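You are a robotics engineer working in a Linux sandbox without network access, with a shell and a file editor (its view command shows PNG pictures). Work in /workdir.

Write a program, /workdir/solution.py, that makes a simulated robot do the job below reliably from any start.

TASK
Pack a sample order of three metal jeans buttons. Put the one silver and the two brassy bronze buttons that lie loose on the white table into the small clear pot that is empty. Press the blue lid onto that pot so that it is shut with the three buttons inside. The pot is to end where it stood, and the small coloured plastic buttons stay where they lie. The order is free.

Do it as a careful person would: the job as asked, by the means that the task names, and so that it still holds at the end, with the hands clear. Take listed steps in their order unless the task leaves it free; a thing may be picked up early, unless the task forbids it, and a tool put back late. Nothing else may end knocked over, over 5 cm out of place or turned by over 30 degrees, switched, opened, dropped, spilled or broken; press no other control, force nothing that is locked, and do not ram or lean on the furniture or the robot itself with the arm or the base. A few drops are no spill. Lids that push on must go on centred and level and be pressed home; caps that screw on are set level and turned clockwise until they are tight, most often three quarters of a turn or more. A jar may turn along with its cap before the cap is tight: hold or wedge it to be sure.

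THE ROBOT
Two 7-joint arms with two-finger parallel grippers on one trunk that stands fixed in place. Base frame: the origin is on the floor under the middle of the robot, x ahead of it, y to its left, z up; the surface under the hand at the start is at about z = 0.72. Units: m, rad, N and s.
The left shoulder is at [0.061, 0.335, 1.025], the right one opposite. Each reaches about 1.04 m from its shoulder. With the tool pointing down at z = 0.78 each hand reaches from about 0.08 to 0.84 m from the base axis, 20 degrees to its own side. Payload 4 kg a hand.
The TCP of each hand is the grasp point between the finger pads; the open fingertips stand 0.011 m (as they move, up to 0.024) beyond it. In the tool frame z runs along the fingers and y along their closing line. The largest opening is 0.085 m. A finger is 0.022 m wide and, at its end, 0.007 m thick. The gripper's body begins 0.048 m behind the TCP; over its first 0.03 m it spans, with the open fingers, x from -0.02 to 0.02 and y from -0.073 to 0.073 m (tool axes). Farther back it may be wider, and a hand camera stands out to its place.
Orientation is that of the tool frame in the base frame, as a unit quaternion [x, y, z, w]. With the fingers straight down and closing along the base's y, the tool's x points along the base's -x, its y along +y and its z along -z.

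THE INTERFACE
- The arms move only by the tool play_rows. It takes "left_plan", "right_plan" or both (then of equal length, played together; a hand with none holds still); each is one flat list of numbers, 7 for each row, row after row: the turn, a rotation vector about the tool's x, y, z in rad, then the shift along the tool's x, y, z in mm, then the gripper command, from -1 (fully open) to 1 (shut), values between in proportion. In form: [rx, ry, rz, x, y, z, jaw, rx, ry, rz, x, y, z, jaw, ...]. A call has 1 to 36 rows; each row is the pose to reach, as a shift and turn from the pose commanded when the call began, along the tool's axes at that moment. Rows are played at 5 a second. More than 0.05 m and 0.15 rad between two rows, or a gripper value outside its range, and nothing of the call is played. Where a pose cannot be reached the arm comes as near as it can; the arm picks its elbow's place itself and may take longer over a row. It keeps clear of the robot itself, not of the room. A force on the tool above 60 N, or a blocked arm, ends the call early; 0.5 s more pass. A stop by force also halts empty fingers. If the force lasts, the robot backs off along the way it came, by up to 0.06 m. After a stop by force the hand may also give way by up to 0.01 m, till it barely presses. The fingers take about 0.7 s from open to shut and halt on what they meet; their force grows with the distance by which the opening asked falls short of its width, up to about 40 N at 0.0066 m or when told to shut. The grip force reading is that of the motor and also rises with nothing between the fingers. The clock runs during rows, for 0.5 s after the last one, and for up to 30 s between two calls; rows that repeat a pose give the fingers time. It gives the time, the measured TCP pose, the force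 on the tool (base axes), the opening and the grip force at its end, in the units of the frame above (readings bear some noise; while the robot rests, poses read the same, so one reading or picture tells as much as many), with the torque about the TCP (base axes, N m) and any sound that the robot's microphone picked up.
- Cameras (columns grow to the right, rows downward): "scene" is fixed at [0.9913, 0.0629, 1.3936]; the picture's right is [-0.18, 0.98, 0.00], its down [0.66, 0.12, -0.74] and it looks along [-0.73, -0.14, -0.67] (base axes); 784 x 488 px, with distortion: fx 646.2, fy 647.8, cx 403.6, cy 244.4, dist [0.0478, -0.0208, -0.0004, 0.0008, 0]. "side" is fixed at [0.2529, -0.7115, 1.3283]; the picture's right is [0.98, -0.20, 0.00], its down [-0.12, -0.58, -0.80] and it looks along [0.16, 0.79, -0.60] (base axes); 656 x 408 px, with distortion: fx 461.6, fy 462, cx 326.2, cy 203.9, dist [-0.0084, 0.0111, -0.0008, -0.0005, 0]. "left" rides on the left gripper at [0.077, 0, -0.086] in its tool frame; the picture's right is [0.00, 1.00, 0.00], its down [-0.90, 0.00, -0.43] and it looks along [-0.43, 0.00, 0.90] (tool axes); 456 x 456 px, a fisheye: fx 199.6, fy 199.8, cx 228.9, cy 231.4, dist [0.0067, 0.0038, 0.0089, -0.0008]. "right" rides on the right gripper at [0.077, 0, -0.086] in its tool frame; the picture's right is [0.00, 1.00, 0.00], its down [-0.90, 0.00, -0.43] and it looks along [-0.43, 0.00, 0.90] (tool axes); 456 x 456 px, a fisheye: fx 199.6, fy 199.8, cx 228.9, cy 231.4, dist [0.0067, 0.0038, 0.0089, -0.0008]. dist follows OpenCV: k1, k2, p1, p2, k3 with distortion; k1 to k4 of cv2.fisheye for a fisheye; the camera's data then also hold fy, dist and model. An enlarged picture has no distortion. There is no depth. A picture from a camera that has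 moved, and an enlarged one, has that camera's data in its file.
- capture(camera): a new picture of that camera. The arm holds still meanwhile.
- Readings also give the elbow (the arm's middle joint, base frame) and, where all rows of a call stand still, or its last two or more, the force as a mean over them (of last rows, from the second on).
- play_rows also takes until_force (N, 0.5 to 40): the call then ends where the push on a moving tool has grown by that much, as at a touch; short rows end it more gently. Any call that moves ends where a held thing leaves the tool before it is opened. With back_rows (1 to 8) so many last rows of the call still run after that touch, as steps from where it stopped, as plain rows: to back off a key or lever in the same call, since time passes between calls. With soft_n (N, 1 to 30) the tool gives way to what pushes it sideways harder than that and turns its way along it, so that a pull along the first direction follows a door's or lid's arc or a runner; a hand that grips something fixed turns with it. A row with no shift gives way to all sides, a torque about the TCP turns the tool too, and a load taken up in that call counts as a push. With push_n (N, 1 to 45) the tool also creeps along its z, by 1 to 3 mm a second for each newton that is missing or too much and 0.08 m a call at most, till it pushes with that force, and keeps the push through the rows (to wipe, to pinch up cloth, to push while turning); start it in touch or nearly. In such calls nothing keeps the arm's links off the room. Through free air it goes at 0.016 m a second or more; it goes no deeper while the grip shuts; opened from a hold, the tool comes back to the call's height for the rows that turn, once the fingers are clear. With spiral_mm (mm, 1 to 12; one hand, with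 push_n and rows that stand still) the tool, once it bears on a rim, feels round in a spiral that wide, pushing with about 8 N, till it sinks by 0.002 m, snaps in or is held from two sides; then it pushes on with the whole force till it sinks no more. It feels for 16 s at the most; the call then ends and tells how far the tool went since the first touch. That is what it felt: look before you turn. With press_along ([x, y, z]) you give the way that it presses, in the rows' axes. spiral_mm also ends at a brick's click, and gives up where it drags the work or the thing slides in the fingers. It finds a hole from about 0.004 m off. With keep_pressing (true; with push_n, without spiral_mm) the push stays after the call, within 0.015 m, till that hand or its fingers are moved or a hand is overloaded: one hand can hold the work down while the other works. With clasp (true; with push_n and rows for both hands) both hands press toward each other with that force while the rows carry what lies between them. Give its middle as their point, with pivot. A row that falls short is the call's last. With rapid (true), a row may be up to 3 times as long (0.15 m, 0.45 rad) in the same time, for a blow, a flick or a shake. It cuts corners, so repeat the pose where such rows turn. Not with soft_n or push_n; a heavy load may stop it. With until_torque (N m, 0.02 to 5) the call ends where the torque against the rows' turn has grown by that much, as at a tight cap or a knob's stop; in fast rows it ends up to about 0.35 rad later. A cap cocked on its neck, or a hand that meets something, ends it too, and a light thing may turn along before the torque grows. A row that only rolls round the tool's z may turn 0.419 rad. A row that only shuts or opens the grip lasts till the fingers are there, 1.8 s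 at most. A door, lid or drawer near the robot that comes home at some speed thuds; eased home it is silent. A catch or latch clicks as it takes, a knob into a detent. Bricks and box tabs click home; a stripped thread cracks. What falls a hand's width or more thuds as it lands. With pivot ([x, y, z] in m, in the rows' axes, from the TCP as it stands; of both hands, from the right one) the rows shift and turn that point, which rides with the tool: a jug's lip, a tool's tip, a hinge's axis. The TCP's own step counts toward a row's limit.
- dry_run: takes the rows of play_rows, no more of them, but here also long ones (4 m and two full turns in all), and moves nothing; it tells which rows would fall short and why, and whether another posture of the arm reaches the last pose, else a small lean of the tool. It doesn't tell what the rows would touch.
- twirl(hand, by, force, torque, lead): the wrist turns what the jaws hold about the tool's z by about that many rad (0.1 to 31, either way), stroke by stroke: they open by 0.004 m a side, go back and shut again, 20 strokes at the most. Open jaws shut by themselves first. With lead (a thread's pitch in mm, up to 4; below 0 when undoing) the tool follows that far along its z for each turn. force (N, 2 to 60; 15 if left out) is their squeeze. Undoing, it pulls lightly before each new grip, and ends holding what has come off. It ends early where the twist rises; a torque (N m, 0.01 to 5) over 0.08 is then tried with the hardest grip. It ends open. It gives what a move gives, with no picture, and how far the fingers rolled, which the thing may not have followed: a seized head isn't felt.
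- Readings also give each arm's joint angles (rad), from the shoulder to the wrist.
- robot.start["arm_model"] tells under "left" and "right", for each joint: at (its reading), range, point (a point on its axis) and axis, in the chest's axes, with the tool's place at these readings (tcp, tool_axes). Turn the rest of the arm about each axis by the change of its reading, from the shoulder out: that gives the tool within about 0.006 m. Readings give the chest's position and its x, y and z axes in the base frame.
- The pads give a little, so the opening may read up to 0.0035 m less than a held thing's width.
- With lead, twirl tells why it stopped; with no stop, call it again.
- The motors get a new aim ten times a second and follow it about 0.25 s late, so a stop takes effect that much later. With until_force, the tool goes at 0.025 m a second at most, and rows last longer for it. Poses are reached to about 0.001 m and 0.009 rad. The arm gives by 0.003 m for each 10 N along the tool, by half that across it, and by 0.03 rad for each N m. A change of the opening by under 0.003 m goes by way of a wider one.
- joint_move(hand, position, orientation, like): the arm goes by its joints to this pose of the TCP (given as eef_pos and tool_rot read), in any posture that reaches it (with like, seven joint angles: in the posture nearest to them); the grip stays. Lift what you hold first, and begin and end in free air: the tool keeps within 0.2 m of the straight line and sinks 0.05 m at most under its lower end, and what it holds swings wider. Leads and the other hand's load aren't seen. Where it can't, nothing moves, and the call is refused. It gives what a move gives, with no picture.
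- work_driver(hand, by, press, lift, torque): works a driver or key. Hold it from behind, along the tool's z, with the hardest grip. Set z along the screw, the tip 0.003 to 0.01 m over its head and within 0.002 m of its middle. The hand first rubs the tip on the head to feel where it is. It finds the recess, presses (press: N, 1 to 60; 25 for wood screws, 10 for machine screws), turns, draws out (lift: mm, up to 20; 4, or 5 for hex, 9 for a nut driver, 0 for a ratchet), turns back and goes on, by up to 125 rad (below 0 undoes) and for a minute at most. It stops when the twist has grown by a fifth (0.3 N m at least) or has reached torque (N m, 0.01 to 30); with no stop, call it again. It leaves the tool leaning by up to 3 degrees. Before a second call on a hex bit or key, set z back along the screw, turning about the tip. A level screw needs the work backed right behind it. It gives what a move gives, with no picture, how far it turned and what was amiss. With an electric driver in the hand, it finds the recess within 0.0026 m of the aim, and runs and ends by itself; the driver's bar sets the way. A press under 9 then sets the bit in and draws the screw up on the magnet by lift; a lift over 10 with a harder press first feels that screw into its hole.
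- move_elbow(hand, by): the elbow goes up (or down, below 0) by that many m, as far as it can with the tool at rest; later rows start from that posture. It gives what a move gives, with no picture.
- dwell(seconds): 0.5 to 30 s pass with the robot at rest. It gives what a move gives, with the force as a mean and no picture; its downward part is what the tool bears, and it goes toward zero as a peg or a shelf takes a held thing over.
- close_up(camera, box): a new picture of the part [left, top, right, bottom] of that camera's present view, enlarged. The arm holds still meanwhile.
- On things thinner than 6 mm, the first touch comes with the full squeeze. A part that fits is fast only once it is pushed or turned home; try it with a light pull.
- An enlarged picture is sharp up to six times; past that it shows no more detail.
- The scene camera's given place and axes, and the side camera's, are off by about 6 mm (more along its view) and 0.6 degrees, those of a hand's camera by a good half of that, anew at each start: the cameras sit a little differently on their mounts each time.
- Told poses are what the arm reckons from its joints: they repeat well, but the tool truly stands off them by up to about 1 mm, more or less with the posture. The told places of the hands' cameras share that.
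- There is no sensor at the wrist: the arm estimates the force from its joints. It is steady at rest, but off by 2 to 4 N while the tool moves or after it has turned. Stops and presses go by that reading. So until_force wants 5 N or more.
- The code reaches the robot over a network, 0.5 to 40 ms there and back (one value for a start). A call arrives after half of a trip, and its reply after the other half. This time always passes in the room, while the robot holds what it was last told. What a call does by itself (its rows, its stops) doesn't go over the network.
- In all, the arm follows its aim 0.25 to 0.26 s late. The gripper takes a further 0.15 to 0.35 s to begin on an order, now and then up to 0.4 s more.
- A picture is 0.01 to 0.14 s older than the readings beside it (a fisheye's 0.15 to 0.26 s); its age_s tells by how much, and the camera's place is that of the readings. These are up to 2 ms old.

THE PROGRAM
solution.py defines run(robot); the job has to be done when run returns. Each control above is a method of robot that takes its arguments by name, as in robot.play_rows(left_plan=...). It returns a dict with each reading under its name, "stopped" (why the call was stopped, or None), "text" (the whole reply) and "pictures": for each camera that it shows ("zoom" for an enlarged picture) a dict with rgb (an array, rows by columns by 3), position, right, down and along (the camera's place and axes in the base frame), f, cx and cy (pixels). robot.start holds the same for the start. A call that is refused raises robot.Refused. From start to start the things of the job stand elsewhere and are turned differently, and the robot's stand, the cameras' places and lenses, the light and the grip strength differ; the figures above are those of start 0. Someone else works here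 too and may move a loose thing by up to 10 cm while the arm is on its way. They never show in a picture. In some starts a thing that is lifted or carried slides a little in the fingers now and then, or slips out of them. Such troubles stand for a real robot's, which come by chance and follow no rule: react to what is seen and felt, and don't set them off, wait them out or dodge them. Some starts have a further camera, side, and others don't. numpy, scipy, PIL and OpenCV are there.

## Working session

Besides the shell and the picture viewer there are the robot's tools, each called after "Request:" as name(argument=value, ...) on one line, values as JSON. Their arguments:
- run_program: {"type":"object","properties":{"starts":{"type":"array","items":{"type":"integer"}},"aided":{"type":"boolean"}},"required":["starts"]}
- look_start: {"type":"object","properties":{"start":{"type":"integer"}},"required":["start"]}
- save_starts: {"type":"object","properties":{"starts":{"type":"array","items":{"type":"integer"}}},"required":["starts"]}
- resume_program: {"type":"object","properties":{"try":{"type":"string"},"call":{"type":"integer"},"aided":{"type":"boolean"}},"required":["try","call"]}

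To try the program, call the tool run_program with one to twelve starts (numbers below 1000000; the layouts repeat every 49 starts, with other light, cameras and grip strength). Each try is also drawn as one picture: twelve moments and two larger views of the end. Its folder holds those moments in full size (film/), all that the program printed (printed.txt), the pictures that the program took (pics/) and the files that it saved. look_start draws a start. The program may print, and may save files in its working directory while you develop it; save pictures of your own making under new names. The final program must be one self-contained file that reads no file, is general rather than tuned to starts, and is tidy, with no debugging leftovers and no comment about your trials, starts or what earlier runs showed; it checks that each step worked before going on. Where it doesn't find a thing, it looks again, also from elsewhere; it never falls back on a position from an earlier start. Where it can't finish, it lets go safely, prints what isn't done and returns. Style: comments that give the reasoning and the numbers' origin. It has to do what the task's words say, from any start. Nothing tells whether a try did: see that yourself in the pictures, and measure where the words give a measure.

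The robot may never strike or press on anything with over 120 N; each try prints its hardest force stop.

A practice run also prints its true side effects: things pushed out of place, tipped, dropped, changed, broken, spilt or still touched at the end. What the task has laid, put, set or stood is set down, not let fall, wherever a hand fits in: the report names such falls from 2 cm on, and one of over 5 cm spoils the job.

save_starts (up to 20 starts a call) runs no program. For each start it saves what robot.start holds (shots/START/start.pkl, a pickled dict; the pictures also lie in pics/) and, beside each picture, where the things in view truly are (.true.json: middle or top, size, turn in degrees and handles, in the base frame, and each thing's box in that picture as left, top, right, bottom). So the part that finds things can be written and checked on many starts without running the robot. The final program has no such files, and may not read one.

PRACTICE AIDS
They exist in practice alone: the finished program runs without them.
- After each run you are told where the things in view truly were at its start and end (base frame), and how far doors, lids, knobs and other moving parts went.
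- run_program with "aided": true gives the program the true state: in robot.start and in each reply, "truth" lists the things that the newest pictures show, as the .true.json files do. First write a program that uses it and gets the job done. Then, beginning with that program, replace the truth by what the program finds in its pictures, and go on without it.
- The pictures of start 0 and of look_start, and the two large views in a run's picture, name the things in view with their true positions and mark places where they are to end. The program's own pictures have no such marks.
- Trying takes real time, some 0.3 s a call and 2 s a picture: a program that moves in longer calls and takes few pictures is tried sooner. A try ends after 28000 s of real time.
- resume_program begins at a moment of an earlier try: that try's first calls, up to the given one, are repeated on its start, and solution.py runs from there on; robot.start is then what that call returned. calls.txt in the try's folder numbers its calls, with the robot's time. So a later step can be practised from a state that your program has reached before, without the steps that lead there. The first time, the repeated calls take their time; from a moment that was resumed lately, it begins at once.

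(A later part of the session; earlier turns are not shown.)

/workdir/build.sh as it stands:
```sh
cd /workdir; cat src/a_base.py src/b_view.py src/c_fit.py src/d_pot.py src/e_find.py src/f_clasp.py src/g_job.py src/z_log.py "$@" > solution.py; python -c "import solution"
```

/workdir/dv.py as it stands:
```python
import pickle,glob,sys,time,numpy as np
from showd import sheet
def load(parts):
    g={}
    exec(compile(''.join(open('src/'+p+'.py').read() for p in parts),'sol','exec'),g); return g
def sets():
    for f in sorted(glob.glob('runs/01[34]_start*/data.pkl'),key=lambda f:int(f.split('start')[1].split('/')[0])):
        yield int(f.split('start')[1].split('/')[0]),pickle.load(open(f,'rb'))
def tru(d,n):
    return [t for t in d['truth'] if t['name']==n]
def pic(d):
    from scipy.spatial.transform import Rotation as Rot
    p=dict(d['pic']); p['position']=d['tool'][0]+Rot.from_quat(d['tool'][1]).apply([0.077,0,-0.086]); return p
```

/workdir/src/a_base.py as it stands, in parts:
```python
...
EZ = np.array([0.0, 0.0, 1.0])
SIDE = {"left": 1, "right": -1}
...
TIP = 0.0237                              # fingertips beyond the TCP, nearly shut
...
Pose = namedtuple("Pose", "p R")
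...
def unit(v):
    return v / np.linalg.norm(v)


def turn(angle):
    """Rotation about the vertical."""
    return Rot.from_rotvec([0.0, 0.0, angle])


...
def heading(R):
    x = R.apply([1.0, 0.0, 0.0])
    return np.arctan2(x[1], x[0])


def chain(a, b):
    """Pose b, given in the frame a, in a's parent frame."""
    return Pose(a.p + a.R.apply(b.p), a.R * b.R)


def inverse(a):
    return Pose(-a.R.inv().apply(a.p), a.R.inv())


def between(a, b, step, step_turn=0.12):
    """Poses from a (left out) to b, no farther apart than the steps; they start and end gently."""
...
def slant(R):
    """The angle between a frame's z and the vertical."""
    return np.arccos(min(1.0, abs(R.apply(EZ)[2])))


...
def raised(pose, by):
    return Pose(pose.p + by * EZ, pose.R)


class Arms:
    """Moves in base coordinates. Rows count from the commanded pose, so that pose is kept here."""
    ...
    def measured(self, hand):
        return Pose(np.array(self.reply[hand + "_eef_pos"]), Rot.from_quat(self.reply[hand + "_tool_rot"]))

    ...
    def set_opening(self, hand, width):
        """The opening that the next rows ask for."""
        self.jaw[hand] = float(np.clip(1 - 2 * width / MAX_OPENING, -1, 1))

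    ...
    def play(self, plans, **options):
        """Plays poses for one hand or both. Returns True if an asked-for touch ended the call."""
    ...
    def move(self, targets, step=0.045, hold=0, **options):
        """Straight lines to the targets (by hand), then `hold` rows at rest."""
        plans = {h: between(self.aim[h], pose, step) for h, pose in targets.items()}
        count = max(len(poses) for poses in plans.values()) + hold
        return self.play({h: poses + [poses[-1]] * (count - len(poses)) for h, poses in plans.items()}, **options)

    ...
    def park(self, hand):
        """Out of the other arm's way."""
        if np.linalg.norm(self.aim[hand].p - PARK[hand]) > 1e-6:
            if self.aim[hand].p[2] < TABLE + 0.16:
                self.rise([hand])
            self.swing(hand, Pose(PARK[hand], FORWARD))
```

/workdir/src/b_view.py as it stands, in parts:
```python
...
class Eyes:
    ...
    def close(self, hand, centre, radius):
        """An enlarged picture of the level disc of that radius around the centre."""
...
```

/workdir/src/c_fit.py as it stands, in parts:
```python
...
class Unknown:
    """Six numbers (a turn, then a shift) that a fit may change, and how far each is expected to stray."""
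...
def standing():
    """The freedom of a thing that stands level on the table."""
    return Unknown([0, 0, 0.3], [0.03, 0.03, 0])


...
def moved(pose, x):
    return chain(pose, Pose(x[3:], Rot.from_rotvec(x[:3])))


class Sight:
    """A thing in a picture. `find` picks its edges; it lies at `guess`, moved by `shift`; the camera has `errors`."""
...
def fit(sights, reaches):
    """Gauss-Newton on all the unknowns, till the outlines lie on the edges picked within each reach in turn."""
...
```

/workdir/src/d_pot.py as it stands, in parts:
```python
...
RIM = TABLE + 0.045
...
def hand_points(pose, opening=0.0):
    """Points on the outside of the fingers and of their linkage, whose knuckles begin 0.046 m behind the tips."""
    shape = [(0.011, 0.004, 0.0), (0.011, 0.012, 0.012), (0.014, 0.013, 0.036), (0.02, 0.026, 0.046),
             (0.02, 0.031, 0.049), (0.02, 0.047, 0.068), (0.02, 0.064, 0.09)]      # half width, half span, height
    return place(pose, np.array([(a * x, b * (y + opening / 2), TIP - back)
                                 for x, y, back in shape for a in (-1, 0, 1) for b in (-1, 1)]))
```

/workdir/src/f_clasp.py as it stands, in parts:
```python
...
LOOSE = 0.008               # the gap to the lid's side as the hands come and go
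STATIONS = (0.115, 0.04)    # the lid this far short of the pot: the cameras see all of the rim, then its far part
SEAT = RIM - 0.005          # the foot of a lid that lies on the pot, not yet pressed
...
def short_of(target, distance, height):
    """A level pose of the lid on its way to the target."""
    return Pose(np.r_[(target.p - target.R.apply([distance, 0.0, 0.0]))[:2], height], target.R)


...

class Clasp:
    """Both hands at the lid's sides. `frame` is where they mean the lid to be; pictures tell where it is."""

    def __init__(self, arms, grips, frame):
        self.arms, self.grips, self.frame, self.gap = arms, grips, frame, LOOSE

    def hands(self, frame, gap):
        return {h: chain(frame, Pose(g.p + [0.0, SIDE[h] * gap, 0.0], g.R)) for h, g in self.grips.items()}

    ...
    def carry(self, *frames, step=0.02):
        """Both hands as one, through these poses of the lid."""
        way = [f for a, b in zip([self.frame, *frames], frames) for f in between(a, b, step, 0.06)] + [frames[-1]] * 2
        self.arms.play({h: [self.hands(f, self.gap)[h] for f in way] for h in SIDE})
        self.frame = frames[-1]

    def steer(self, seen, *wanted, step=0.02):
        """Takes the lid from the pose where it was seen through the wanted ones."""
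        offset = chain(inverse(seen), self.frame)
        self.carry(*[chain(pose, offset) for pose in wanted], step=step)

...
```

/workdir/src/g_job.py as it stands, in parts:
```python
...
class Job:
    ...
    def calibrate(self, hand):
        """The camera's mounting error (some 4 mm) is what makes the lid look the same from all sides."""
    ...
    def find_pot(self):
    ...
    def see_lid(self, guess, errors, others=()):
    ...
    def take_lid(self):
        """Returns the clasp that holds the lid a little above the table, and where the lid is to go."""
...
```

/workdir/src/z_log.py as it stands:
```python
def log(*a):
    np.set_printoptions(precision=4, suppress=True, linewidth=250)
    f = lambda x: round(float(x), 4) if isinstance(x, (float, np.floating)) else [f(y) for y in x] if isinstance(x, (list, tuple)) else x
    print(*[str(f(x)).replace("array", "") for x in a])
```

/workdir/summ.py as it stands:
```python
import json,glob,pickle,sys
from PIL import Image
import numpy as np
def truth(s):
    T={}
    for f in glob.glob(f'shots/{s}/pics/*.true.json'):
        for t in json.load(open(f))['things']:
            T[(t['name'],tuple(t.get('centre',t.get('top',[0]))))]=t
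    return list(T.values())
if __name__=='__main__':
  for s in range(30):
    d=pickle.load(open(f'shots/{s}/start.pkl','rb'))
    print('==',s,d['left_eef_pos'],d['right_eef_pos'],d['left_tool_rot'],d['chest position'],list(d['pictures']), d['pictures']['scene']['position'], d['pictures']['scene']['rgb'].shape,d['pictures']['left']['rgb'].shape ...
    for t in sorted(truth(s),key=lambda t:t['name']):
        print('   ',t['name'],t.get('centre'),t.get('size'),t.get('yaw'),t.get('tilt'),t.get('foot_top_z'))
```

```bash
cd /workdir
python - <<'EOF'
from dv import *
import summ
g=load(['a_base','b_view','c_fit','d_pot','e_find','f_clasp','g_job','z_log'])
for s in range(30):
    T=summ.truth(s)
    pot=[t for t in T if t['name']=='stock pot'][0]; P=np.r_[pot['centre'][:2],.723]
    B={tuple(t['centre']) for t in T if t['name'] in('20 mm jeans button','17 mm bronze jeans button') and t['centre'][0]<.62}
    out=[]
    for b in B:
        p=np.r_[b[:2],.72]; h=g['handier'](p,P)
        out.append((h[0],round(np.degrees(g['slant'](g['upright'](h,p,0).R))),round(np.degrees(g['slant'](g['upright'](h,P,0).R)))))
    print(s,P[:2],out)
EOF
cat > x2.py <<'EOF'


def run(robot):
    global log
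    job = Job(robot); arms = job.arms
    say = log; log = lambda *a: None
    for hand in SIDE: arms.park(hand)
    for hand in SIDE: job.calibrate(hand)
    job.find_pot()
    clasp, target = job.take_lid()
    self = job
    clasp.carry(*[Pose(np.r_[f.p[:2], RIM + 0.01], f.R) for f in (clasp.frame,)])
    for dx, dy, da in OFFS:
        clasp.carry(short_of(target, STATIONS[0], RIM + 0.004))
        mounts, shift = {h: Unknown(0.003, 0.001) for h in SIDE}, standing()
        pot, rims, guess = Pose(self.pot.p, target.R), [], clasp.frame
        for k, distance in enumerate(STATIONS):
            errors = {h: [mounts[h], Unknown(0.0005, 0.0003)] for h in SIDE}
            rims += [Sight(self.eyes.close(h, pot.p, 0.075), rim_edges, pot, shift, errors[h]) for h in SIDE]
            fit(rims, [0.005, 0.003])
            seen = self.see_lid(guess, errors, rims)
            target = rims[0].pose
            lag = clasp.lag()
            goal = moved(target, np.array([0, 0, np.radians(da), dx / 1000, dy / 1000, 0]))
            guess = short_of(goal, STATIONS[1] if k == 0 else 0.0, RIM + 0.003)
            clasp.steer(seen, short_of(target, distance, RIM + 0.004), guess, step=0.012)
        rel = lambda p: (lambda r: np.r_[r.p * 1000, np.degrees(r.R.as_rotvec())].round(1))(chain(inverse(target), p))
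        hov = self.see_lid(guess, errors)
        l1 = target.R.inv().apply(clasp.lag() - lag) * 1000
        seat = short_of(goal, 0.0, RIM - 0.003)
        clasp.steer(guess, seat, step=0.0015)
        l2 = target.R.inv().apply(clasp.lag() - lag) * 1000
        seen = self.see_lid(seat, errors)
        say((dx, dy, da), "pot", (target.p[:2] * 1000).round(1), round(np.degrees(heading(target.R)), 1), "hov", rel(hov), "lag", l1.round(1), l2.round(1), "down", rel(seen))
        clasp.carry(raised(clasp.frame, 0.008), step=0.003)
        self.pot = target
OFFS = [(0, 0, 0), (-1, 0, 0), (1, 0, 0), (0, -1, 0), (0, 1, 0), (-1, -1, 0), (-2, 0, 0), (0, -2, 0), (0, 0, 1), (0, 0, -1)]
EOF
sh build.sh x2.py
```

```text
0 [ 0.576 -0.052] [('r', 0, 0), ('l', 0, 0), ('l', 0, 0)]
1 [ 0.546 -0.133] [('r', 0, 0), ('r', 0, 0), ('r', 0, 0)]
2 [ 0.487 -0.011] [('l', 0, 0), ('r', 0, 0), ('l', 0, 0)]
3 [ 0.54  -0.019] [('l', 0, 0), ('r', 0, 0), ('l', 0, 0)]
4 [ 0.623 -0.033] [('r', 0, 0), ('r', 0, 0), ('r', 0, 0)]
5 [ 0.647 -0.119] [('r', 0, 0), ('r', 0, 0), ('r', 0, 0)]
6 [ 0.563 -0.105] [('r', 0, 0), ('r', 0, 0), ('r', 0, 0)]
7 [ 0.564 -0.047] [('r', 0, 0), ('l', 0, 0), ('r', 0, 0)]
8 [0.534 0.052] [('l', 0, 0), ('r', 0, 0), ('r', 0, 0)]
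9 [ 0.59  -0.249] [('r', 0, 0), ('r', 0, 0), ('r', 0, 0)]
10 [ 0.517 -0.022] [('r', 0, 0), ('l', 0, 0), ('r', 0, 0)]
11 [0.722 0.054] [('l', 0, 5), ('l', 0, 5), ('l', 5, 5)]
12 [ 0.567 -0.19 ] [('r', 0, 0), ('r', 0, 0), ('r', 0, 0)]
13 [ 0.506 -0.19 ] [('r', 0, 0), ('r', 0, 0), ('l', 3, 0)]
14 [ 0.691 -0.135] [('r', 0, 0), ('r', 0, 0), ('r', 0, 0)]
15 [ 0.637 -0.125] [('r', 0, 0), ('r', 0, 0), ('r', 0, 0)]
16 [ 0.5   -0.111] [('r', 0, 0), ('r', 0, 0), ('r', 0, 0)]
17 [0.522 0.02 ] [('r', 0, 0), ('l', 0, 0), ('l', 0, 0)]
18 [ 0.61  -0.121] [('r', 0, 0), ('r', 0, 0), ('r', 0, 0)]
19 [ 0.575 -0.157] [('r', 0, 0), ('r', 0, 0), ('r', 0, 0)]
20 [ 0.617 -0.294] [('r', 0, 0), ('r', 0, 0), ('r', 0, 0)]
21 [ 0.675 -0.325] [('r', 0, 0), ('r', 0, 0), ('r', 0, 0)]
22 [ 0.565 -0.179] [('r', 0, 0), ('r', 0, 0), ('r', 0, 0)]
23 [ 0.562 -0.178] [('r', 0, 0), ('r', 0, 0), ('r', 0, 0)]
24 [ 0.624 -0.309] [('r', 0, 0), ('r', 0, 0), ('r', 0, 0)]
25 [ 0.561 -0.093] [('r', 0, 0), ('r', 0, 0), ('r', 0, 0)]
26 [ 0.698 -0.181] [('r', 0, 0), ('r', 2, 0), ('r', 0, 0)]
27 [ 0.55  -0.272] [('r', 0, 0), ('r', 0, 0), ('r', 0, 0)]
28 [ 0.634 -0.183] [('r', 0, 0), ('r', 0, 0), ('r', 0, 0)]
29 [ 0.53  -0.121] [('r', 0, 0), ('r', 0, 0), ('r', 0, 0)]
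```

Request:
run_program(starts=[0])

```text
start 0: the program ran to its end; ended at 263 s after 261 calls; force stops 0; side effects: stock pot copper was pushed out of place; stock pot copper/cap is still touched; picture: runs/021_start0/film.png
truly, at the start (base frame, m): 20 mm jeans button middle [0.38, 0.067, 0.724], turned 15.0 degrees; stock pot middle [0.576, -0.052, 0.742], turned -18.0 degrees; 17 mm bronze jeans button middle [0.456, 0.113, 0.724], turned 33.0 degrees; 17 mm bronze jeans button middle [0.413, -0.319, 0.724], turned 109.0 degrees; folded cloth middle [0.637, -0.488, 0.722], its own corners [[0.762, -0.606, 0.721], [0.762, -0.363, 0.721], [0.696, -0.362, 0.722], [0.686, -0.614, 0.721]], 61% lying open; 13 mm shank button middle [0.75, -0.16, 0.723], turned 140.0 degrees; pot lid middle [0.57, 0.2, 0.725], turned 90.0 degrees; 14 mm shank button middle [0.84, -0.305, 0.723], turned 172.0 degrees; marker cap middle [0.715, 0.11, 0.73], turned 80.0 degrees; big button tub middle [0.836, -0.531, 0.764], turned 88.0 degrees
truly, at the end (base frame, m): 20 mm jeans button middle [0.38, 0.067, 0.724], turned 15.0 degrees; stock pot middle [0.466, 0.001, 0.742], turned -29.0 degrees; 17 mm bronze jeans button middle [0.456, 0.113, 0.724], turned 33.0 degrees; 17 mm bronze jeans button middle [0.413, -0.319, 0.724], turned 109.0 degrees; pot lid middle [0.556, -0.038, 0.77], turned 69.0 degrees; marker cap middle [0.715, 0.11, 0.73], turned 80.0 degrees; marker pen middle [0.764, 0.103, 0.729], turned 80.0 degrees; packing slip middle [0.72, 0.195, 0.72], its own corners [[0.757, 0.143, 0.72], [0.757, 0.247, 0.72], [0.683, 0.247, 0.72], [0.683, 0.143, 0.72]], 100% lying open; 13 mm shank button middle [0.75, -0.16, 0.723], turned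 140.0 degrees; 20 mm bronze jeans button middle [0.837, 0.014, 0.727], turned -150.0 degrees; 20 mm bronze jeans button middle [0.837, 0.036, 0.727], turned -98.0 degrees; sorting pot middle [0.855, 0.025, 0.742], turned 84.0 degrees; 20 mm bronze jeans button middle [0.855, 0.025, 0.727], turned 104.0 degrees; 20 mm bronze jeans button middle [0.873, 0.036, 0.727], turned 12.0 degrees; ink pad middle [0.85, 0.195, 0.728], turned 90.0 degrees; 14 mm shank button middle [0.84, -0.305, 0.723], turned 172.0 degrees
[0, 0, 0] pot [576.9 -52.3] -17.9 hov [-0.8 -0.1  2.3  0.2 -0.   0. ] lag [-0.8  0.   0.1] [0.2 0.8 2. ] down [ 0.1  0.5 -1.4 -2.1  0.4  0.2]
[-1, 0, 0] pot [576.6 -52.1] -18.5 hov [-0.1  0.3  1.9  0.  -0.1 -0.4] lag [ 0.7  0.3 -0.2] [0.7 0.8 1.9] down [-0.1  0.5 -1.6 -2.1  0.  -0.1]
[1, 0, 0] pot [576.7 -51.9] -18.0 hov [ 1.4  0.1  2.4 -0.4 -0.1  0.3] lag [0.4 0.1 0.3] [1.2 0.6 3.7] down [ 1.9  0.7 -0.1 -0.7  0.7  0.3]
[0, -1, 0] pot [576.9 -51.8] -18.1 hov [ 0.1 -0.9  1.8  0.5 -0.2  0.2] lag [-0.   0.2 -0.4] [0.6 0.2 2. ] down [ 0.3 -0.4 -2.   0.3  3.7  0.5]
[0, 1, 0] pot [571.7 -49.5] -17.5 hov [-0.5  1.2  2.1 -0.2  0.  -0.2] lag [ 0.  -0.  -0.1] [1.2 0.7 2. ] down [ 0.4  1.6 -1.9 -1.4  4.8  0.2]
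[-1, -1, 0] pot [568.6 -47. ] -17.0 hov [-1.6 -1.1  3.6 -0.7 -0.3  0.1] lag [-0.5  0.2  0.1] [-0.   0.1  0.2] down [-1.2 -1.3 -2.3  0.  -0.3  0.3]
[-2, 0, 0] pot [565.  -47.4] -20.5 hov [-1.5  0.3  2.4 -0.2  0.   0.2] lag [0.6 0.4 0.4] [ 0.4  0.3 -0.1] down [-1.7  0.3 -4.  -0.1  0.   0.6]
[0, -2, 0] pot [562.3 -44.7] -19.8 hov [-1.  -1.9  0.8  0.3  0.3  0.4] lag [-0.4  0.1  0.2] [-0.4  0.3  0.2] down [-1.  -1.9 -5.2  0.5  0.3  0.4]
[0, 0, 1] pot [558.  -42.6] -21.1 hov [0.9 0.4 4.1 0.1 0.1 1.2] lag [ 0.8 -0.   0.3] [0.3 0.5 0.3] down [ 0.5  0.8 -1.9  0.4  0.1  1. ]
[0, 0, -1] pot [556.3 -38.9] -19.5 hov [ 0.5  0.6  0.  -0.4  1.  -1.3] lag [-0.   0.8  0.7] [0.4 1.1 0.5] down [ 0.2  0.9 -6.6 -0.4  8.6 -1.3]
```

```bash
cd /workdir && python - <<'EOF'
import re
s=open('src/f_clasp.py').read()
i=s.index('class Clasp:')
s=s[:i]+'''def hooked(target, beyond):
    """The lid tipped toward its near left corner, and that far beyond the pot toward the opposite one (both ways).

    The low corner's skirt is 3.6 mm below the rim, of the 5 mm that it is deep; the two high sides clear the rim by 1.2 mm."""
    return chain(Pose(np.r_[target.p[:2], RIM + 0.0007], target.R),
                 Pose(np.array([beyond, -beyond, 0.0]), Rot.from_rotvec(-np.radians(4) * unit(np.array([1.0, 1.0, 0.0])))))


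class Clasp:
    """Both hands at the lid's sides. `lid` is where the lid is, as last seen and moved since; `grips` count from it."""

    def __init__(self, arms, grips, lid):
        self.arms, self.grips, self.lid, self.gap = arms, grips, lid, LOOSE

    def hands(self, lid, gap):
        return {h: chain(lid, Pose(g.p + [0.0, SIDE[h] * gap, 0.0], g.R)) for h, g in self.grips.items()}

    def points(self, lid):
        return np.concatenate([hand_points(pose) for pose in self.hands(lid, LOOSE).values()])

    def seen_at(self, lid):
        """Takes note of how the lid really lies between the hands."""
        slip = chain(inverse(lid), self.lid)
        self.grips, self.lid = {h: chain(slip, g) for h, g in self.grips.items()}, lid

    def set_gap(self, gap):
        self.arms.move(self.hands(self.lid, gap), step=0.002, hold=1)
        self.gap = gap

    def carry(self, *stops, step=0.02):
        """Both hands as one, through these poses of the lid; a step also counts at the lid's corners."""
        way = [f for a, b in zip([self.lid, *stops], stops) for f in between(a, b, step, min(0.06, step / 0.06))]
        self.arms.play({h: [self.hands(f, self.gap)[h] for f in way + [stops[-1]] * 2] for h in SIDE})
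        self.lid = stops[-1]

    def lag(self):
        """How far the fingertips are, on average, from where they were sent."""
        tip = Pose(TIP * EZ, Rot.identity())
        return np.mean([chain(self.arms.measured(h), tip).p - chain(self.arms.aim[h], tip).p for h in SIDE], 0)
'''
open('src/f_clasp.py','w').write(s)
s=open('src/g_job.py').read()
s=s.replace('clasp.frame','clasp.lid')
open('src/g_job.py','w').write(s)
EOF
cat > x2.py <<'EOF'


def run(robot):
    global log
    job = Job(robot); arms = job.arms
    say = log; log = lambda *a: None
    for hand in SIDE: arms.park(hand)
    for hand in SIDE: job.calibrate(hand)
    job.find_pot()
    clasp, target = job.take_lid()
    self = job
    clasp.carry(Pose(np.r_[clasp.lid.p[:2], RIM + 0.01], clasp.lid.R))
    for dx, dy, dz, da in OFFS:
        clasp.carry(short_of(target, STATIONS[0], RIM + 0.008))
        mounts, shift = {h: Unknown(0.003, 0.001) for h in SIDE}, standing()
        pot, rims = Pose(self.pot.p, target.R), []
        for k, distance in enumerate(STATIONS):
            if k: clasp.carry(short_of(target, distance, RIM + 0.005), step=0.012)
            errors = {h: [mounts[h], Unknown(0.0005, 0.0003)] for h in SIDE}
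            rims += [Sight(self.eyes.close(h, pot.p, 0.075), rim_edges, pot, shift, errors[h]) for h in SIDE]
            fit(rims, [0.005, 0.003])
            clasp.seen_at(self.see_lid(clasp.lid, errors, rims))
            target = rims[0].pose
        lag = clasp.lag()
        E = Pose(np.array([dx, dy, dz]) / 1000, turn(np.radians(da)))
        go = lambda p: chain(target, chain(E, chain(inverse(target), p)))
        rel = lambda p: (lambda r: np.r_[r.p * 1000, np.degrees(r.R.as_rotvec())].round(1))(chain(inverse(target), p))
        L = lambda: (target.R.inv().apply(clasp.lag() - lag) * 1000).round(1)
        h = go(hooked(target, -0.003))
        clasp.carry(raised(h, 0.006), step=0.012)
        clasp.carry(h, step=0.0015)
        a = self.see_lid(clasp.lid, errors); l1 = L()
        clasp.carry(go(hooked(target, 0.003)), go(chain(short_of(target, 0.0, SEAT + 0.0013), Pose(np.array([0.004, -0.004, 0]), turn(0)))), step=0.0012)
        seen = self.see_lid(clasp.lid, errors); l2 = L()
        ok = slant(seen.R) < np.radians(1.5) and seen.p[2] < clasp.lid.p[2] + 0.0012
        if ok:
            clasp.carry(raised(short_of(target, 0.0, SEAT + 0.0015), dz / 1000), step=0.0012)
        say((dx, dy, dz, da), "pot", (target.p[:2] * 1000).round(1), round(np.degrees(heading(target.R)), 1), "hook", rel(a), l1, "down", rel(seen), l2, ok)
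        clasp.carry(raised(clasp.lid, 0.014), step=0.003)
        clasp.seen_at(self.see_lid(clasp.lid, errors))
        self.pot = target
OFFS = [(0, 0, 0, 0), (1.5, 1.5, 0, 0), (-1.5, -1.5, 0, 0), (-1.5, 1.5, 0, 0), (1.5, -1.5, 0, 0), (0, 0, 0, 2), (0, 0, 0, -2), (0, 0, 1.2, 0), (0, 0, -1.2, 0), (0, 0, 0, 0)]
EOF
sh build.sh x2.py
```

```text
(no output)
```

Request:
run_program(starts=[0])

```text
start 0: the program ran to its end; ended at 316 s after 298 calls; force stops 0; side effects: stock pot copper/cap is still touched; picture: runs/022_start0/film.png
truly, at the start (base frame, m): 20 mm jeans button middle [0.38, 0.067, 0.724], turned 15.0 degrees; stock pot middle [0.576, -0.052, 0.742], turned -18.0 degrees; 17 mm bronze jeans button middle [0.456, 0.113, 0.724], turned 33.0 degrees; 17 mm bronze jeans button middle [0.413, -0.319, 0.724], turned 109.0 degrees; folded cloth middle [0.637, -0.488, 0.722], its own corners [[0.762, -0.606, 0.721], [0.762, -0.363, 0.721], [0.696, -0.362, 0.722], [0.686, -0.614, 0.721]], 61% lying open; 13 mm shank button middle [0.75, -0.16, 0.723], turned 140.0 degrees; pot lid middle [0.57, 0.2, 0.725], turned 90.0 degrees; 14 mm shank button middle [0.84, -0.305, 0.723], turned 172.0 degrees; marker cap middle [0.715, 0.11, 0.73], turned 80.0 degrees; big button tub middle [0.836, -0.531, 0.764], turned 88.0 degrees
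truly, at the end (base frame, m): 20 mm jeans button middle [0.38, 0.067, 0.724], turned 15.0 degrees; stock pot middle [0.593, -0.072, 0.742], turned -19.0 degrees; 17 mm bronze jeans button middle [0.456, 0.113, 0.724], turned 33.0 degrees; 17 mm bronze jeans button middle [0.413, -0.319, 0.724], turned 109.0 degrees; pot lid middle [0.593, -0.072, 0.779], turned 71.0 degrees; marker cap middle [0.715, 0.11, 0.73], turned 80.0 degrees; 13 mm shank button middle [0.75, -0.16, 0.723], turned 140.0 degrees; marker pen middle [0.764, 0.103, 0.729], turned 80.0 degrees; 20 mm bronze jeans button middle [0.837, 0.014, 0.727], turned -150.0 degrees; 20 mm bronze jeans button middle [0.837, 0.036, 0.727], turned -98.0 degrees; packing slip middle [0.72, 0.195, 0.72], its own corners [[0.757, 0.143, 0.72], [0.757, 0.247, 0.72], [0.683, 0.247, 0.72], [0.683, 0.143, 0.72]], 100% lying open; sorting pot middle [0.855, 0.025, 0.742], turned 84.0 degrees; 20 mm bronze jeans button middle [0.855, 0.025, 0.727], turned 104.0 degrees; 20 mm bronze jeans button middle [0.873, 0.036, 0.727], turned 12.0 degrees; 14 mm shank button middle [0.84, -0.305, 0.723], turned 172.0 degrees; ink pad middle [0.85, 0.195, 0.728], turned 90.0 degrees
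[0, 0, 0, 0] pot [576.9 -52.4] -18.0 hook [-2.6  3.2  0.1 -3.1 -2.7 -0.5] [0.2 0.3 0.2] down [ 4.7 -3.4 -1.7 -3.  -0.5 -0.2] [0.9 1.  1.4] False
[1.5, 1.5, 0, 0] pot [580.6 -57.7] -17.6 hook [-1.5  4.6  0.1 -3.3 -2.   0.6] [-0.1  0.1  0.4] down [ 6.4 -1.6 -0.1 -0.5 -0.2  0.4] [0.9 0.8 4.2] False
[-1.5, -1.5, 0, 0] pot [585.8 -65.4] -17.8 hook [-4.1  1.8  0.4 -2.9 -2.8  0. ] [0.4 0.3 0.4] down [ 2.6 -5.6 -4.2  0.1 -0.1  0.1] [ 0.  -0.   0.2] True
[-1.5, 1.5, 0, 0] pot [586.3 -65.6] -18.2 hook [-3.8  4.5  0.8 -2.4 -2.8 -0.1] [0.7 0.2 0.8] down [ 2.6 -2.7 -4.3 -0.4  0.5 -0.1] [ 0.1  0.2 -0. ] True
[1.5, -1.5, 0, 0] pot [587.  -65.6] -18.5 hook [-1.8  1.6  0.1 -2.7 -2.6 -0.2] [-0.3  0.   0.4] down [ 5.5 -5.2 -4.2  0.2  0.7 -0.5] [0.1 0.2 0.4] True
[0, 0, 0, 2] pot [587.  -65.1] -19.1 hook [-2.6  2.9  0.5 -3.2 -2.9  2. ] [0.5 0.1 0.7] down [ 4.5 -4.2 -4.1 -0.3 -0.1  2.3] [ 0.2 -0.3  0.5] True
[0, 0, 0, -2] pot [587.9 -64.6] -19.2 hook [-3.   2.8  0.5 -3.  -2.9 -1.7] [ 0.1 -0.2  0.5] down [ 4.5 -4.5 -3.8  0.   0.3 -2. ] [ 0.7 -0.2  0.5] True
[0, 0, 1.2, 0] pot [588.2 -64.8] -19.1 hook [-2.8  3.   1.2 -3.1 -2.8 -0. ] [ 0.2 -0.   0.3] down [ 4.1 -3.8 -3.3 -0.   0.3  0.3] [0.1 0.2 0.1] True
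[0, 0, -1.2, 0] pot [589.1 -64.4] -19.0 hook [-2.3  3.3 -0.2 -3.6 -2.9 -0.2] [0.6 0.5 1. ] down [ 5.5 -3.1 -0.4 -1.8 -1.3 -0.2] [1.6 1.1 4.5] False
[0, 0, 0, 0] pot [593.  -72.5] -18.2 hook [-2.9  2.8  0.8 -2.3 -2.7 -0.5] [ 0.2 -0.3  0.9] down [ 4.5 -4.  -3.9 -0.3  0.1  0.3] [0.5 0.1 0.6] True
```

```bash
cd /workdir && python - <<'EOF'
s=open('src/f_clasp.py').read()
s=s.replace("RIM + 0.0007]","RIM + 0.0036]").replace("np.radians(4) * unit","np.radians(6) * unit")
s=s.replace("The low corner's skirt is 3.6 mm below the rim, of the 5 mm that it is deep; the two high sides clear the rim by 1.2 mm.","The low corner's skirt is 3 mm below the rim, of the 5 mm that it is deep; the two high sides clear the rim by 3 mm.")
open('src/f_clasp.py','w').write(s)
s=open('x2.py').read()
s=s[:s.index('OFFS = [')]+"OFFS = [(0, 0, 0, 0), (1.5, 1.5, 0, 0), (-1.5, 1.5, -1.2, 2), (1.5, -1.5, -1.2, 0), (-1.5, 1.5, 1.5, -2), (0, 0, 0, 0)]\n"
open('x2.py','w').write(s)
EOF
sh build.sh x2.py
```

```text
(no output)
```

Request:
run_program(starts=[0,21,1])

```text
start 0: the program ran to its end; ended at 252 s after 217 calls; force stops 0; side effects: stock pot copper/cap is still touched; picture: runs/023_start0/film.png
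truly, at the start (base frame, m): 20 mm jeans button middle [0.38, 0.067, 0.724], turned 15.0 degrees; stock pot middle [0.576, -0.052, 0.742], turned -18.0 degrees; 17 mm bronze jeans button middle [0.456, 0.113, 0.724], turned 33.0 degrees; 17 mm bronze jeans button middle [0.413, -0.319, 0.724], turned 109.0 degrees; folded cloth middle [0.637, -0.488, 0.722], its own corners [[0.762, -0.606, 0.721], [0.762, -0.363, 0.721], [0.696, -0.362, 0.722], [0.686, -0.614, 0.721]], 61% lying open; 13 mm shank button middle [0.75, -0.16, 0.723], turned 140.0 degrees; pot lid middle [0.57, 0.2, 0.725], turned 90.0 degrees; 14 mm shank button middle [0.84, -0.305, 0.723], turned 172.0 degrees; marker cap middle [0.715, 0.11, 0.73], turned 80.0 degrees; big button tub middle [0.836, -0.531, 0.764], turned 88.0 degrees
truly, at the end (base frame, m): 20 mm jeans button middle [0.38, 0.067, 0.724], turned 15.0 degrees; stock pot middle [0.58, -0.051, 0.742], turned -18.0 degrees; 17 mm bronze jeans button middle [0.456, 0.113, 0.724], turned 33.0 degrees; 17 mm bronze jeans button middle [0.413, -0.319, 0.724], turned 109.0 degrees; pot lid middle [0.58, -0.051, 0.779], turned 72.0 degrees; marker cap middle [0.715, 0.11, 0.73], turned 80.0 degrees; marker pen middle [0.764, 0.103, 0.729], turned 80.0 degrees; 13 mm shank button middle [0.75, -0.16, 0.723], turned 140.0 degrees; packing slip middle [0.72, 0.195, 0.72], its own corners [[0.757, 0.143, 0.72], [0.757, 0.247, 0.72], [0.683, 0.247, 0.72], [0.683, 0.143, 0.72]], 100% lying open; 20 mm bronze jeans button middle [0.837, 0.014, 0.727], turned -150.0 degrees; 20 mm bronze jeans button middle [0.837, 0.036, 0.727], turned -98.0 degrees; sorting pot middle [0.855, 0.025, 0.742], turned 84.0 degrees; 20 mm bronze jeans button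 middle [0.855, 0.025, 0.727], turned 104.0 degrees; 20 mm bronze jeans button middle [0.873, 0.036, 0.727], turned 12.0 degrees; ink pad middle [0.85, 0.195, 0.728], turned 90.0 degrees; 14 mm shank button middle [0.84, -0.305, 0.723], turned 172.0 degrees
[0, 0, 0, 0] pot [577.  -52.2] -18.0 hook [-2.6  2.8  2.8 -4.6 -4.1 -0.1] [ 0.3 -0.1 -0.2] down [ 4.5 -3.8 -4.2 -0.3  0.6  0.2] [0.4 0.4 0.2] True
[1.5, 1.5, 0, 0] pot [577.  -52.2] -17.9 hook [-0.9  4.4  2.9 -3.9 -3.7  0.1] [0.2 0.1 0.2] down [ 6.4 -2.7 -4.   0.2 -0.8 -0. ] [ 0.4 -0.3  0.5] True
[-1.5, 1.5, -1.2, 2] pot [577.7 -51.9] -18.1 hook [-4.2  4.3  2.  -4.1 -4.   2.4] [ 0.2 -0.1  0.2] down [ 3.6 -2.5 -4.4 -0.1 -0.2  2.7] [ 0.5 -0.2  1.1] True
[1.5, -1.5, -1.2, 0] pot [578.3 -52.1] -17.5 hook [-0.8  1.6  1.  -5.  -4.3  0. ] [ 0.5  0.3 -0.6] down [ 6.5 -5.3 -4.8 -0.3  0.   0.4] [0.8 0.3 0.9] True
[-1.5, 1.5, 1.5, -2] pot [579.  -51.8] -17.5 hook [-3.4  5.1  4.9 -3.9 -4.  -2. ] [0.8 0.6 0.5] down [ 2.8 -2.3 -2.8  0.3  0.6 -2.2] [0.3 0.7 0.2] True
[0, 0, 0, 0] pot [579.7 -51.5] -18.3 hook [-2.7  3.4  3.3 -4.  -4.1 -0.3] [0.2 0.5 0.5] down [ 4.5 -3.5 -3.8  0.3 -1.2  0.1] [0.3 0.6 0.6] True

start 21: the program ran to its end; ended at 245 s after 213 calls; force stops 0; side effects: stock pot copper/cap is still touched; picture: runs/023_start21/film.png
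truly, at the start (base frame, m): 20 mm jeans button middle [0.401, -0.293, 0.724], turned -124.0 degrees; stock pot middle [0.675, -0.325, 0.742], turned 55.0 degrees; 17 mm bronze jeans button middle [0.375, -0.138, 0.724], turned -152.0 degrees; 17 mm bronze jeans button middle [0.362, 0.037, 0.724], turned -102.0 degrees; pot lid middle [0.57, 0.1, 0.725], turned 90.0 degrees; folded cloth middle [0.638, -0.588, 0.722], its own corners [[0.762, -0.706, 0.721], [0.762, -0.463, 0.721], [0.696, -0.462, 0.722], [0.687, -0.714, 0.721]], 61% lying open
truly, at the end (base frame, m): 20 mm jeans button middle [0.401, -0.293, 0.724], turned -124.0 degrees; stock pot middle [0.68, -0.351, 0.742], turned 55.0 degrees; 17 mm bronze jeans button middle [0.375, -0.138, 0.724], turned -152.0 degrees; 17 mm bronze jeans button middle [0.362, 0.037, 0.724], turned -102.0 degrees; pot lid middle [0.68, -0.351, 0.779], turned 55.0 degrees; 13 mm shank button middle [0.75, -0.26, 0.723], turned 140.0 degrees; 14 mm shank button middle [0.84, -0.404, 0.723], turned 172.0 degrees; folded cloth middle [0.638, -0.588, 0.722], its own corners [[0.762, -0.706, 0.721], [0.762, -0.463, 0.721], [0.696, -0.462, 0.722], [0.687, -0.714, 0.721]], 61% lying open; digital scale middle [0.915, -0.25, 0.729], turned 86.0 degrees; 20 mm bronze jeans button middle [0.837, -0.085, 0.727], turned -150.0 degrees; 14 mm shank button middle [0.786, -0.606, 0.727], turned -129.0 degrees; 17 mm jeans button middle [0.78, -0.619, 0.73], turned 29.0 degrees; sorting pot middle [0.855, -0.075, 0.742], turned 84.0 degrees; 14 mm shank button middle [0.795, -0.614, 0.726], turned -31.0 degrees; 20 mm bronze jeans button middle [0.855, -0.075, 0.727], turned 104.0 degrees; 20 mm bronze jeans button middle [0.837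, -0.064, 0.727], turned -98.0 degrees
[0, 0, 0, 0] pot [ 675.2 -324.7] -35.0 hook [-3.4  3.4  3.4 -4.4 -3.6  0.2] [-0.3  0.4  0. ] down [ 4.1 -3.6 -3.2 -0.2  1.6  0.5] [0.3 0.5 0.9] False
[1.5, 1.5, 0, 0] pot [ 676.8 -329.8] -34.7 hook [-1.6  4.3  4.  -4.8 -3.4 -0.3] [0.2 0.  0.3] down [ 5.8 -2.4 -3.3 -0.8  1.3 -0.1] [0.6 0.4 0.4] True
[-1.5, 1.5, -1.2, 2] pot [ 677.1 -330.1] -35.3 hook [-4.6  4.4  2.7 -4.6 -3.7  1.4] [0.1 0.3 0.3] down [ 2.2 -2.5 -3.5 -1.3  1.1  1.3] [0.1 0.2 0.3] False
[1.5, -1.5, -1.2, 0] pot [ 678.  -333.1] -33.7 hook [-1.2  1.5  2.6 -5.4 -4.   0.1] [0.6 0.2 0.1] down [ 6.1 -5.1 -1.3 -3.  -0.6  0.4] [1.  0.8 3. ] False
[-1.5, 1.5, 1.5, -2] pot [ 678.8 -342.1] -33.4 hook [-4.4  4.7  5.3 -4.8 -4.1 -2.4] [0.3 0.5 0.1] down [ 2.2 -2.7 -0.9 -2.2  0.1 -1.3] [0.2 0.5 1.3] False
[0, 0, 0, 0] pot [ 678.9 -345.8] -35.1 hook [-2.5  2.1  4.4 -4.6 -3.9 -0. ] [ 0.8 -0.6  0.8] down [ 4.2 -3.9 -1.2 -2.5  0.   0.7] [0.4 0.5 2.6] False

start 1: the program ran to its end; ended at 259 s after 221 calls; force stops 0; side effects: stock pot copper/cap is still touched; picture: runs/023_start1/film.png
truly, at the start (base frame, m): 20 mm jeans button middle [0.338, -0.119, 0.724], turned -58.0 degrees; stock pot middle [0.546, -0.133, 0.742], turned -50.0 degrees; 17 mm bronze jeans button middle [0.441, 0.014, 0.724], turned -55.0 degrees; 17 mm bronze jeans button middle [0.404, -0.247, 0.724], turned -90.0 degrees; pot lid middle [0.52, 0.15, 0.725], turned 90.0 degrees; packing slip middle [0.67, 0.145, 0.72], its own corners [[0.707, 0.093, 0.72], [0.707, 0.197, 0.72], [0.633, 0.197, 0.72], [0.633, 0.093, 0.72]], 100% lying open; marker cap middle [0.665, 0.06, 0.73], turned 80.0 degrees; marker pen middle [0.714, 0.053, 0.729], turned 80.0 degrees; ink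 pad middle [0.8, 0.145, 0.728], turned 90.0 degrees; 20 mm bronze jeans button middle [0.787, -0.014, 0.727], turned -98.0 degrees; 13 mm shank button middle [0.7, -0.21, 0.723], turned 140.0 degrees; folded cloth middle [0.588, -0.538, 0.722], its own corners [[0.712, -0.656, 0.721], [0.712, -0.413, 0.721], [0.646, -0.412, 0.722], [0.637, -0.664, 0.721]], 61% lying open; sorting pot middle [0.805, -0.025, 0.742], turned 84.0 degrees; 20 mm bronze jeans button middle [0.787, -0.036, 0.727], turned -150.0 degrees; 20 mm bronze jeans button middle [0.805, -0.025, 0.727], turned 104.0 degrees; 20 mm bronze jeans button middle [0.823, -0.014, 0.727], turned 12.0 degrees
truly, at the end (base frame, m): 20 mm jeans button middle [0.338, -0.119, 0.724], turned -58.0 degrees; stock pot middle [0.559, -0.13, 0.742], turned -51.0 degrees; 17 mm bronze jeans button middle [0.441, 0.014, 0.724], turned -55.0 degrees; 17 mm bronze jeans button middle [0.404, -0.247, 0.724], turned -90.0 degrees; pot lid middle [0.559, -0.131, 0.78], turned 129.0 degrees; 13 mm shank button middle [0.7, -0.21, 0.723], turned 140.0 degrees; marker cap middle [0.665, 0.06, 0.73], turned 80.0 degrees; 20 mm bronze jeans button middle [0.787, -0.036, 0.727], turned -150.0 degrees; marker pen middle [0.714, 0.053, 0.729], turned 80.0 degrees; 20 mm bronze jeans button middle [0.787, -0.014, 0.727], turned -98.0 degrees; sorting pot middle [0.805, -0.025, 0.742], turned 84.0 degrees; 20 mm bronze jeans button middle [0.805, -0.025, 0.727], turned 104.0 degrees; digital scale middle [0.865, -0.2, 0.729], turned 86.0 degrees; packing slip middle [0.67, 0.145, 0.72], its own corners [[0.707, 0.093, 0.72], [0.707, 0.197, 0.72], [0.633, 0.197, 0.72], [0.633, 0.093, 0.72]], 100% lying open; 20 mm bronze jeans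 button middle [0.823, -0.014, 0.727], turned 12.0 degrees; folded cloth middle [0.588, -0.538, 0.722], its own corners [[0.712, -0.656, 0.721], [0.712, -0.413, 0.721], [0.646, -0.412, 0.722], [0.637, -0.664, 0.721]], 61% lying open
[0, 0, 0, 0] pot [ 547.  -132.8] 39.9 hook [-3.5  2.9  2.9 -4.6 -4.   0.1] [0.1 0.1 0. ] down [ 3.2 -4.2 -4.  -0.2  0.1 -0.4] [-0.3 -0.   0.3] True
[1.5, 1.5, 0, 0] pot [ 547.6 -133. ] 39.2 hook [-2.5  4.4  3.3 -4.1 -3.8  0.9] [-0.5 -0.1  0.4] down [ 5.  -2.8 -2.1 -2.1 -0.1  0.7] [-0.2  0.   2. ] False
[-1.5, 1.5, -1.2, 2] pot [ 553.7 -131. ] 39.4 hook [-5.3  4.2  1.8 -4.4 -4.2  2.2] [-0.2  0.   0.2] down [ 2.5 -2.6 -4.9  0.2 -0.1  2.2] [ 0.3 -0.1  0.7] True
[1.5, -1.5, -1.2, 0] pot [ 553.7 -131.1] 39.4 hook [-2.2  1.2  2.1 -4.3 -4.2  0.5] [-0.4 -0.2  0.5] down [ 5.  -6.4 -4.8  0.1 -0.2  0.3] [-0.2 -0.7  0.7] True
[-1.5, 1.5, 1.5, -2] pot [ 554.6 -130.8] 39.4 hook [-4.7  5.1  4.4 -4.4 -3.7 -2.2] [0.3 0.4 0.2] down [ 1.8 -2.5 -2.6  0.5  0.3 -2.5] [-0.1 -0.1  0.3] True
[0, 0, 0, 0] pot [ 554.8 -130.5] 39.0 hook [-4.   3.6  3.3 -4.2 -3.8 -0.2] [-0.3  0.3  0.6] down [ 3.2 -3.9 -1.7 -1.7 -0.1  0.1] [-0.1  0.2  2.1] False
```

```bash
cd /workdir && awk '{printf "%s:%s ", $1, substr($4,1,5)}' runs/023_start1/calls.txt | cut -c 850-1700; cp solution.py x2_built.py; cat > solution.py <<'EOF'
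import numpy as np, json
def run(robot):
    print(list(robot.start), list(robot.start.get("pictures", {})))
    cam = json.load(open("/workdir/runs/023_start1/pics/000_scene.json")) if False else None
    r = robot.capture(camera="scene")
    for t in r["truth"]:
        if t["name"] in ("stock pot", "pot lid"):
            print(t); box = t.get("box")
    for t in r["truth"]:
        if t["name"] == "stock pot":
            b = t["box"]; robot.close_up(camera="scene", box=[b[0] - 8, b[1] - 12, b[2] + 8, b[3] + 8])
EOF
ls runs/023_start1/pics | grep png | tr '\n' ' '
```

```text
play_ 97:play_ 98:play_ 99:close 100:close 101:close 102:close 103:play_ 104:close 105:close 106:close 107:close 108:play_ 109:play_ 110:close 111:close 112:play_ 113:close 114:close 115:play_ 116:play_ 117:close 118:close 119:play_ 120:close 121:close 122:close 123:close 124:play_ 125:close 126:close 127:close 128:close 129:play_ 130:play_ 131:close 132:close 133:play_ 134:close 135:close 136:play_ 137:close 138:close 139:play_ 140:close 141:close 142:close 143:close 144:play_ 145:close 146:close 147:close 148:close 149:play_ 150:play_ 151:close 152:close 153:play_ 154:close 155:close 156:play_ 157:play_ 158:close 159:close 160:play_ 161:close 162:close 163:close 164:close 165:play_ 166:close 167:close 168:close 169:close 170:play_ 171:play_ 172:close 173:close 174:play_ 175:close 176:close 177:play_ 178:play_ 179:close 180:close 181:play
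000_left.png 000_right.png 000_scene.png 000_side.png 007_left.png 009_zoom.png 013_zoom.png 016_zoom.png 020_zoom.png 023_zoom.png 027_zoom.png 031_zoom.png 037_right.png 040_zoom.png 043_zoom.png 047_zoom.png 050_zoom.png 054_zoom.png 057_zoom.png 061_zoom.png 067_left.png 071_left.png 076_right.png 079_right.png 083_right.png 085_scene.png 086_side.png 090_zoom.png 091_right.png 092_zoom.png 098_zoom.png 101_left.png 103_zoom.png 110_zoom.png 111_zoom.png 119_zoom.png 120_zoom.png 121_zoom.png 122_zoom.png 124_zoom.png 125_zoom.png 126_zoom.png 127_zoom.png 130_zoom.png 131_zoom.png 134_zoom.png 135_zoom.png 138_zoom.png 139_zoom.png 141_zoom.png 142_zoom.png 143_zoom.png 144_zoom.png 147_zoom.png 148_zoom.png 149_zoom.png 150_zoom.png 153_zoom.png 154_zoom.png 156_zoom.png 157_zoom.png 160_zoom.png 161_zoom.png 163_zoom.png 164_zoom.png 165_zoom.png 166_zoom.png 168_zoom.png 169_zoom.png 170_zoom.png 171_zoom.png 175_zoom.png 176_zoom.png 178_zoom.png 179_zoom.png 182_zoom.png 183_zoom.png 186_zoom.png 187_zoom.png 188_zoom.png 189_zoom.png 191_zoom.png 192_zoom.png 193_zoom.png 194_zoom.png 197_zoom.png 198_zoom.png 201_zoom.png 202_zoom.png 205_zoom.png 206_zoom.png 208_zoom.png 209_zoom.png 210_zoom.png 211_zoom.png 213_zoom.png 214_zoom.png 215_zoom.png 216_zoom.png 220_zoom.png 221_zoom.png 223_zoom.png 224_zoom.png 227_zoom.png 228_zoom.png 231_zoom.png 232_zoom.png 233_zoom.png 234_zoom.png 236_zoom.png 237_zoom.png 238_zoom.png 239_zoom.png 242_zoom.png 243_zoom.png 245_zoom.png 246_zoom.png 249_zoom.png 250_zoom.png 
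```

```bash
cd /workdir && cat > x3.py <<'EOF'


def run(robot):
    arms = Arms(robot)
    for h in SIDE: arms.set_opening(h, 0.0)
    target = Pose(np.array([0.5476, -0.133, RIM]), turn(np.radians(39.2)))
    E = Pose(np.array([1.5, 1.5, 0]) / 1000, turn(0))
    go = lambda p: chain(target, chain(E, chain(inverse(target), p)))
    a, b, c = go(hooked(target, -0.003)), go(hooked(target, 0.003)), go(chain(short_of(target, 0.0, SEAT + 0.0013), Pose(np.array([0.004, -0.004, 0]), turn(0))))
    clasp = Clasp(arms, {h: chain(inverse(a), arms.aim[h]) for h in SIDE}, a); clasp.gap = 0
    def show(tag):
        r = robot.capture(camera="scene")
        T = {t["name"]: t for t in r["truth"]}
        p, l = T["stock pot"], T["pot lid"]
        log(tag, {k: v for k, v in p.items() if k in ("centre", "yaw", "tilt", "foot_top_z")}, {k: v for k, v in l.items() if k in ("centre", "yaw", "tilt", "foot_top_z")}, clasp.lag() * 1000)
        return p
    show("hook")
    for u, v in ((a, b), (b, c)):
        for k in (0.33, 0.67, 1.0):
            clasp.carry(Pose(u.p + (v.p - u.p) * k, u.R * Rot.from_rotvec((u.R.inv() * v.R).as_rotvec() * k)), step=0.0012)
            p = show(k)
        bx = p["box"]; robot.close_up(camera="scene", box=[int(x) for x in (bx[0] - 8, bx[1] - 12, bx[2] + 8, bx[3] + 8)])
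EOF
sh build.sh x3.py
```

```text
(no output)
```

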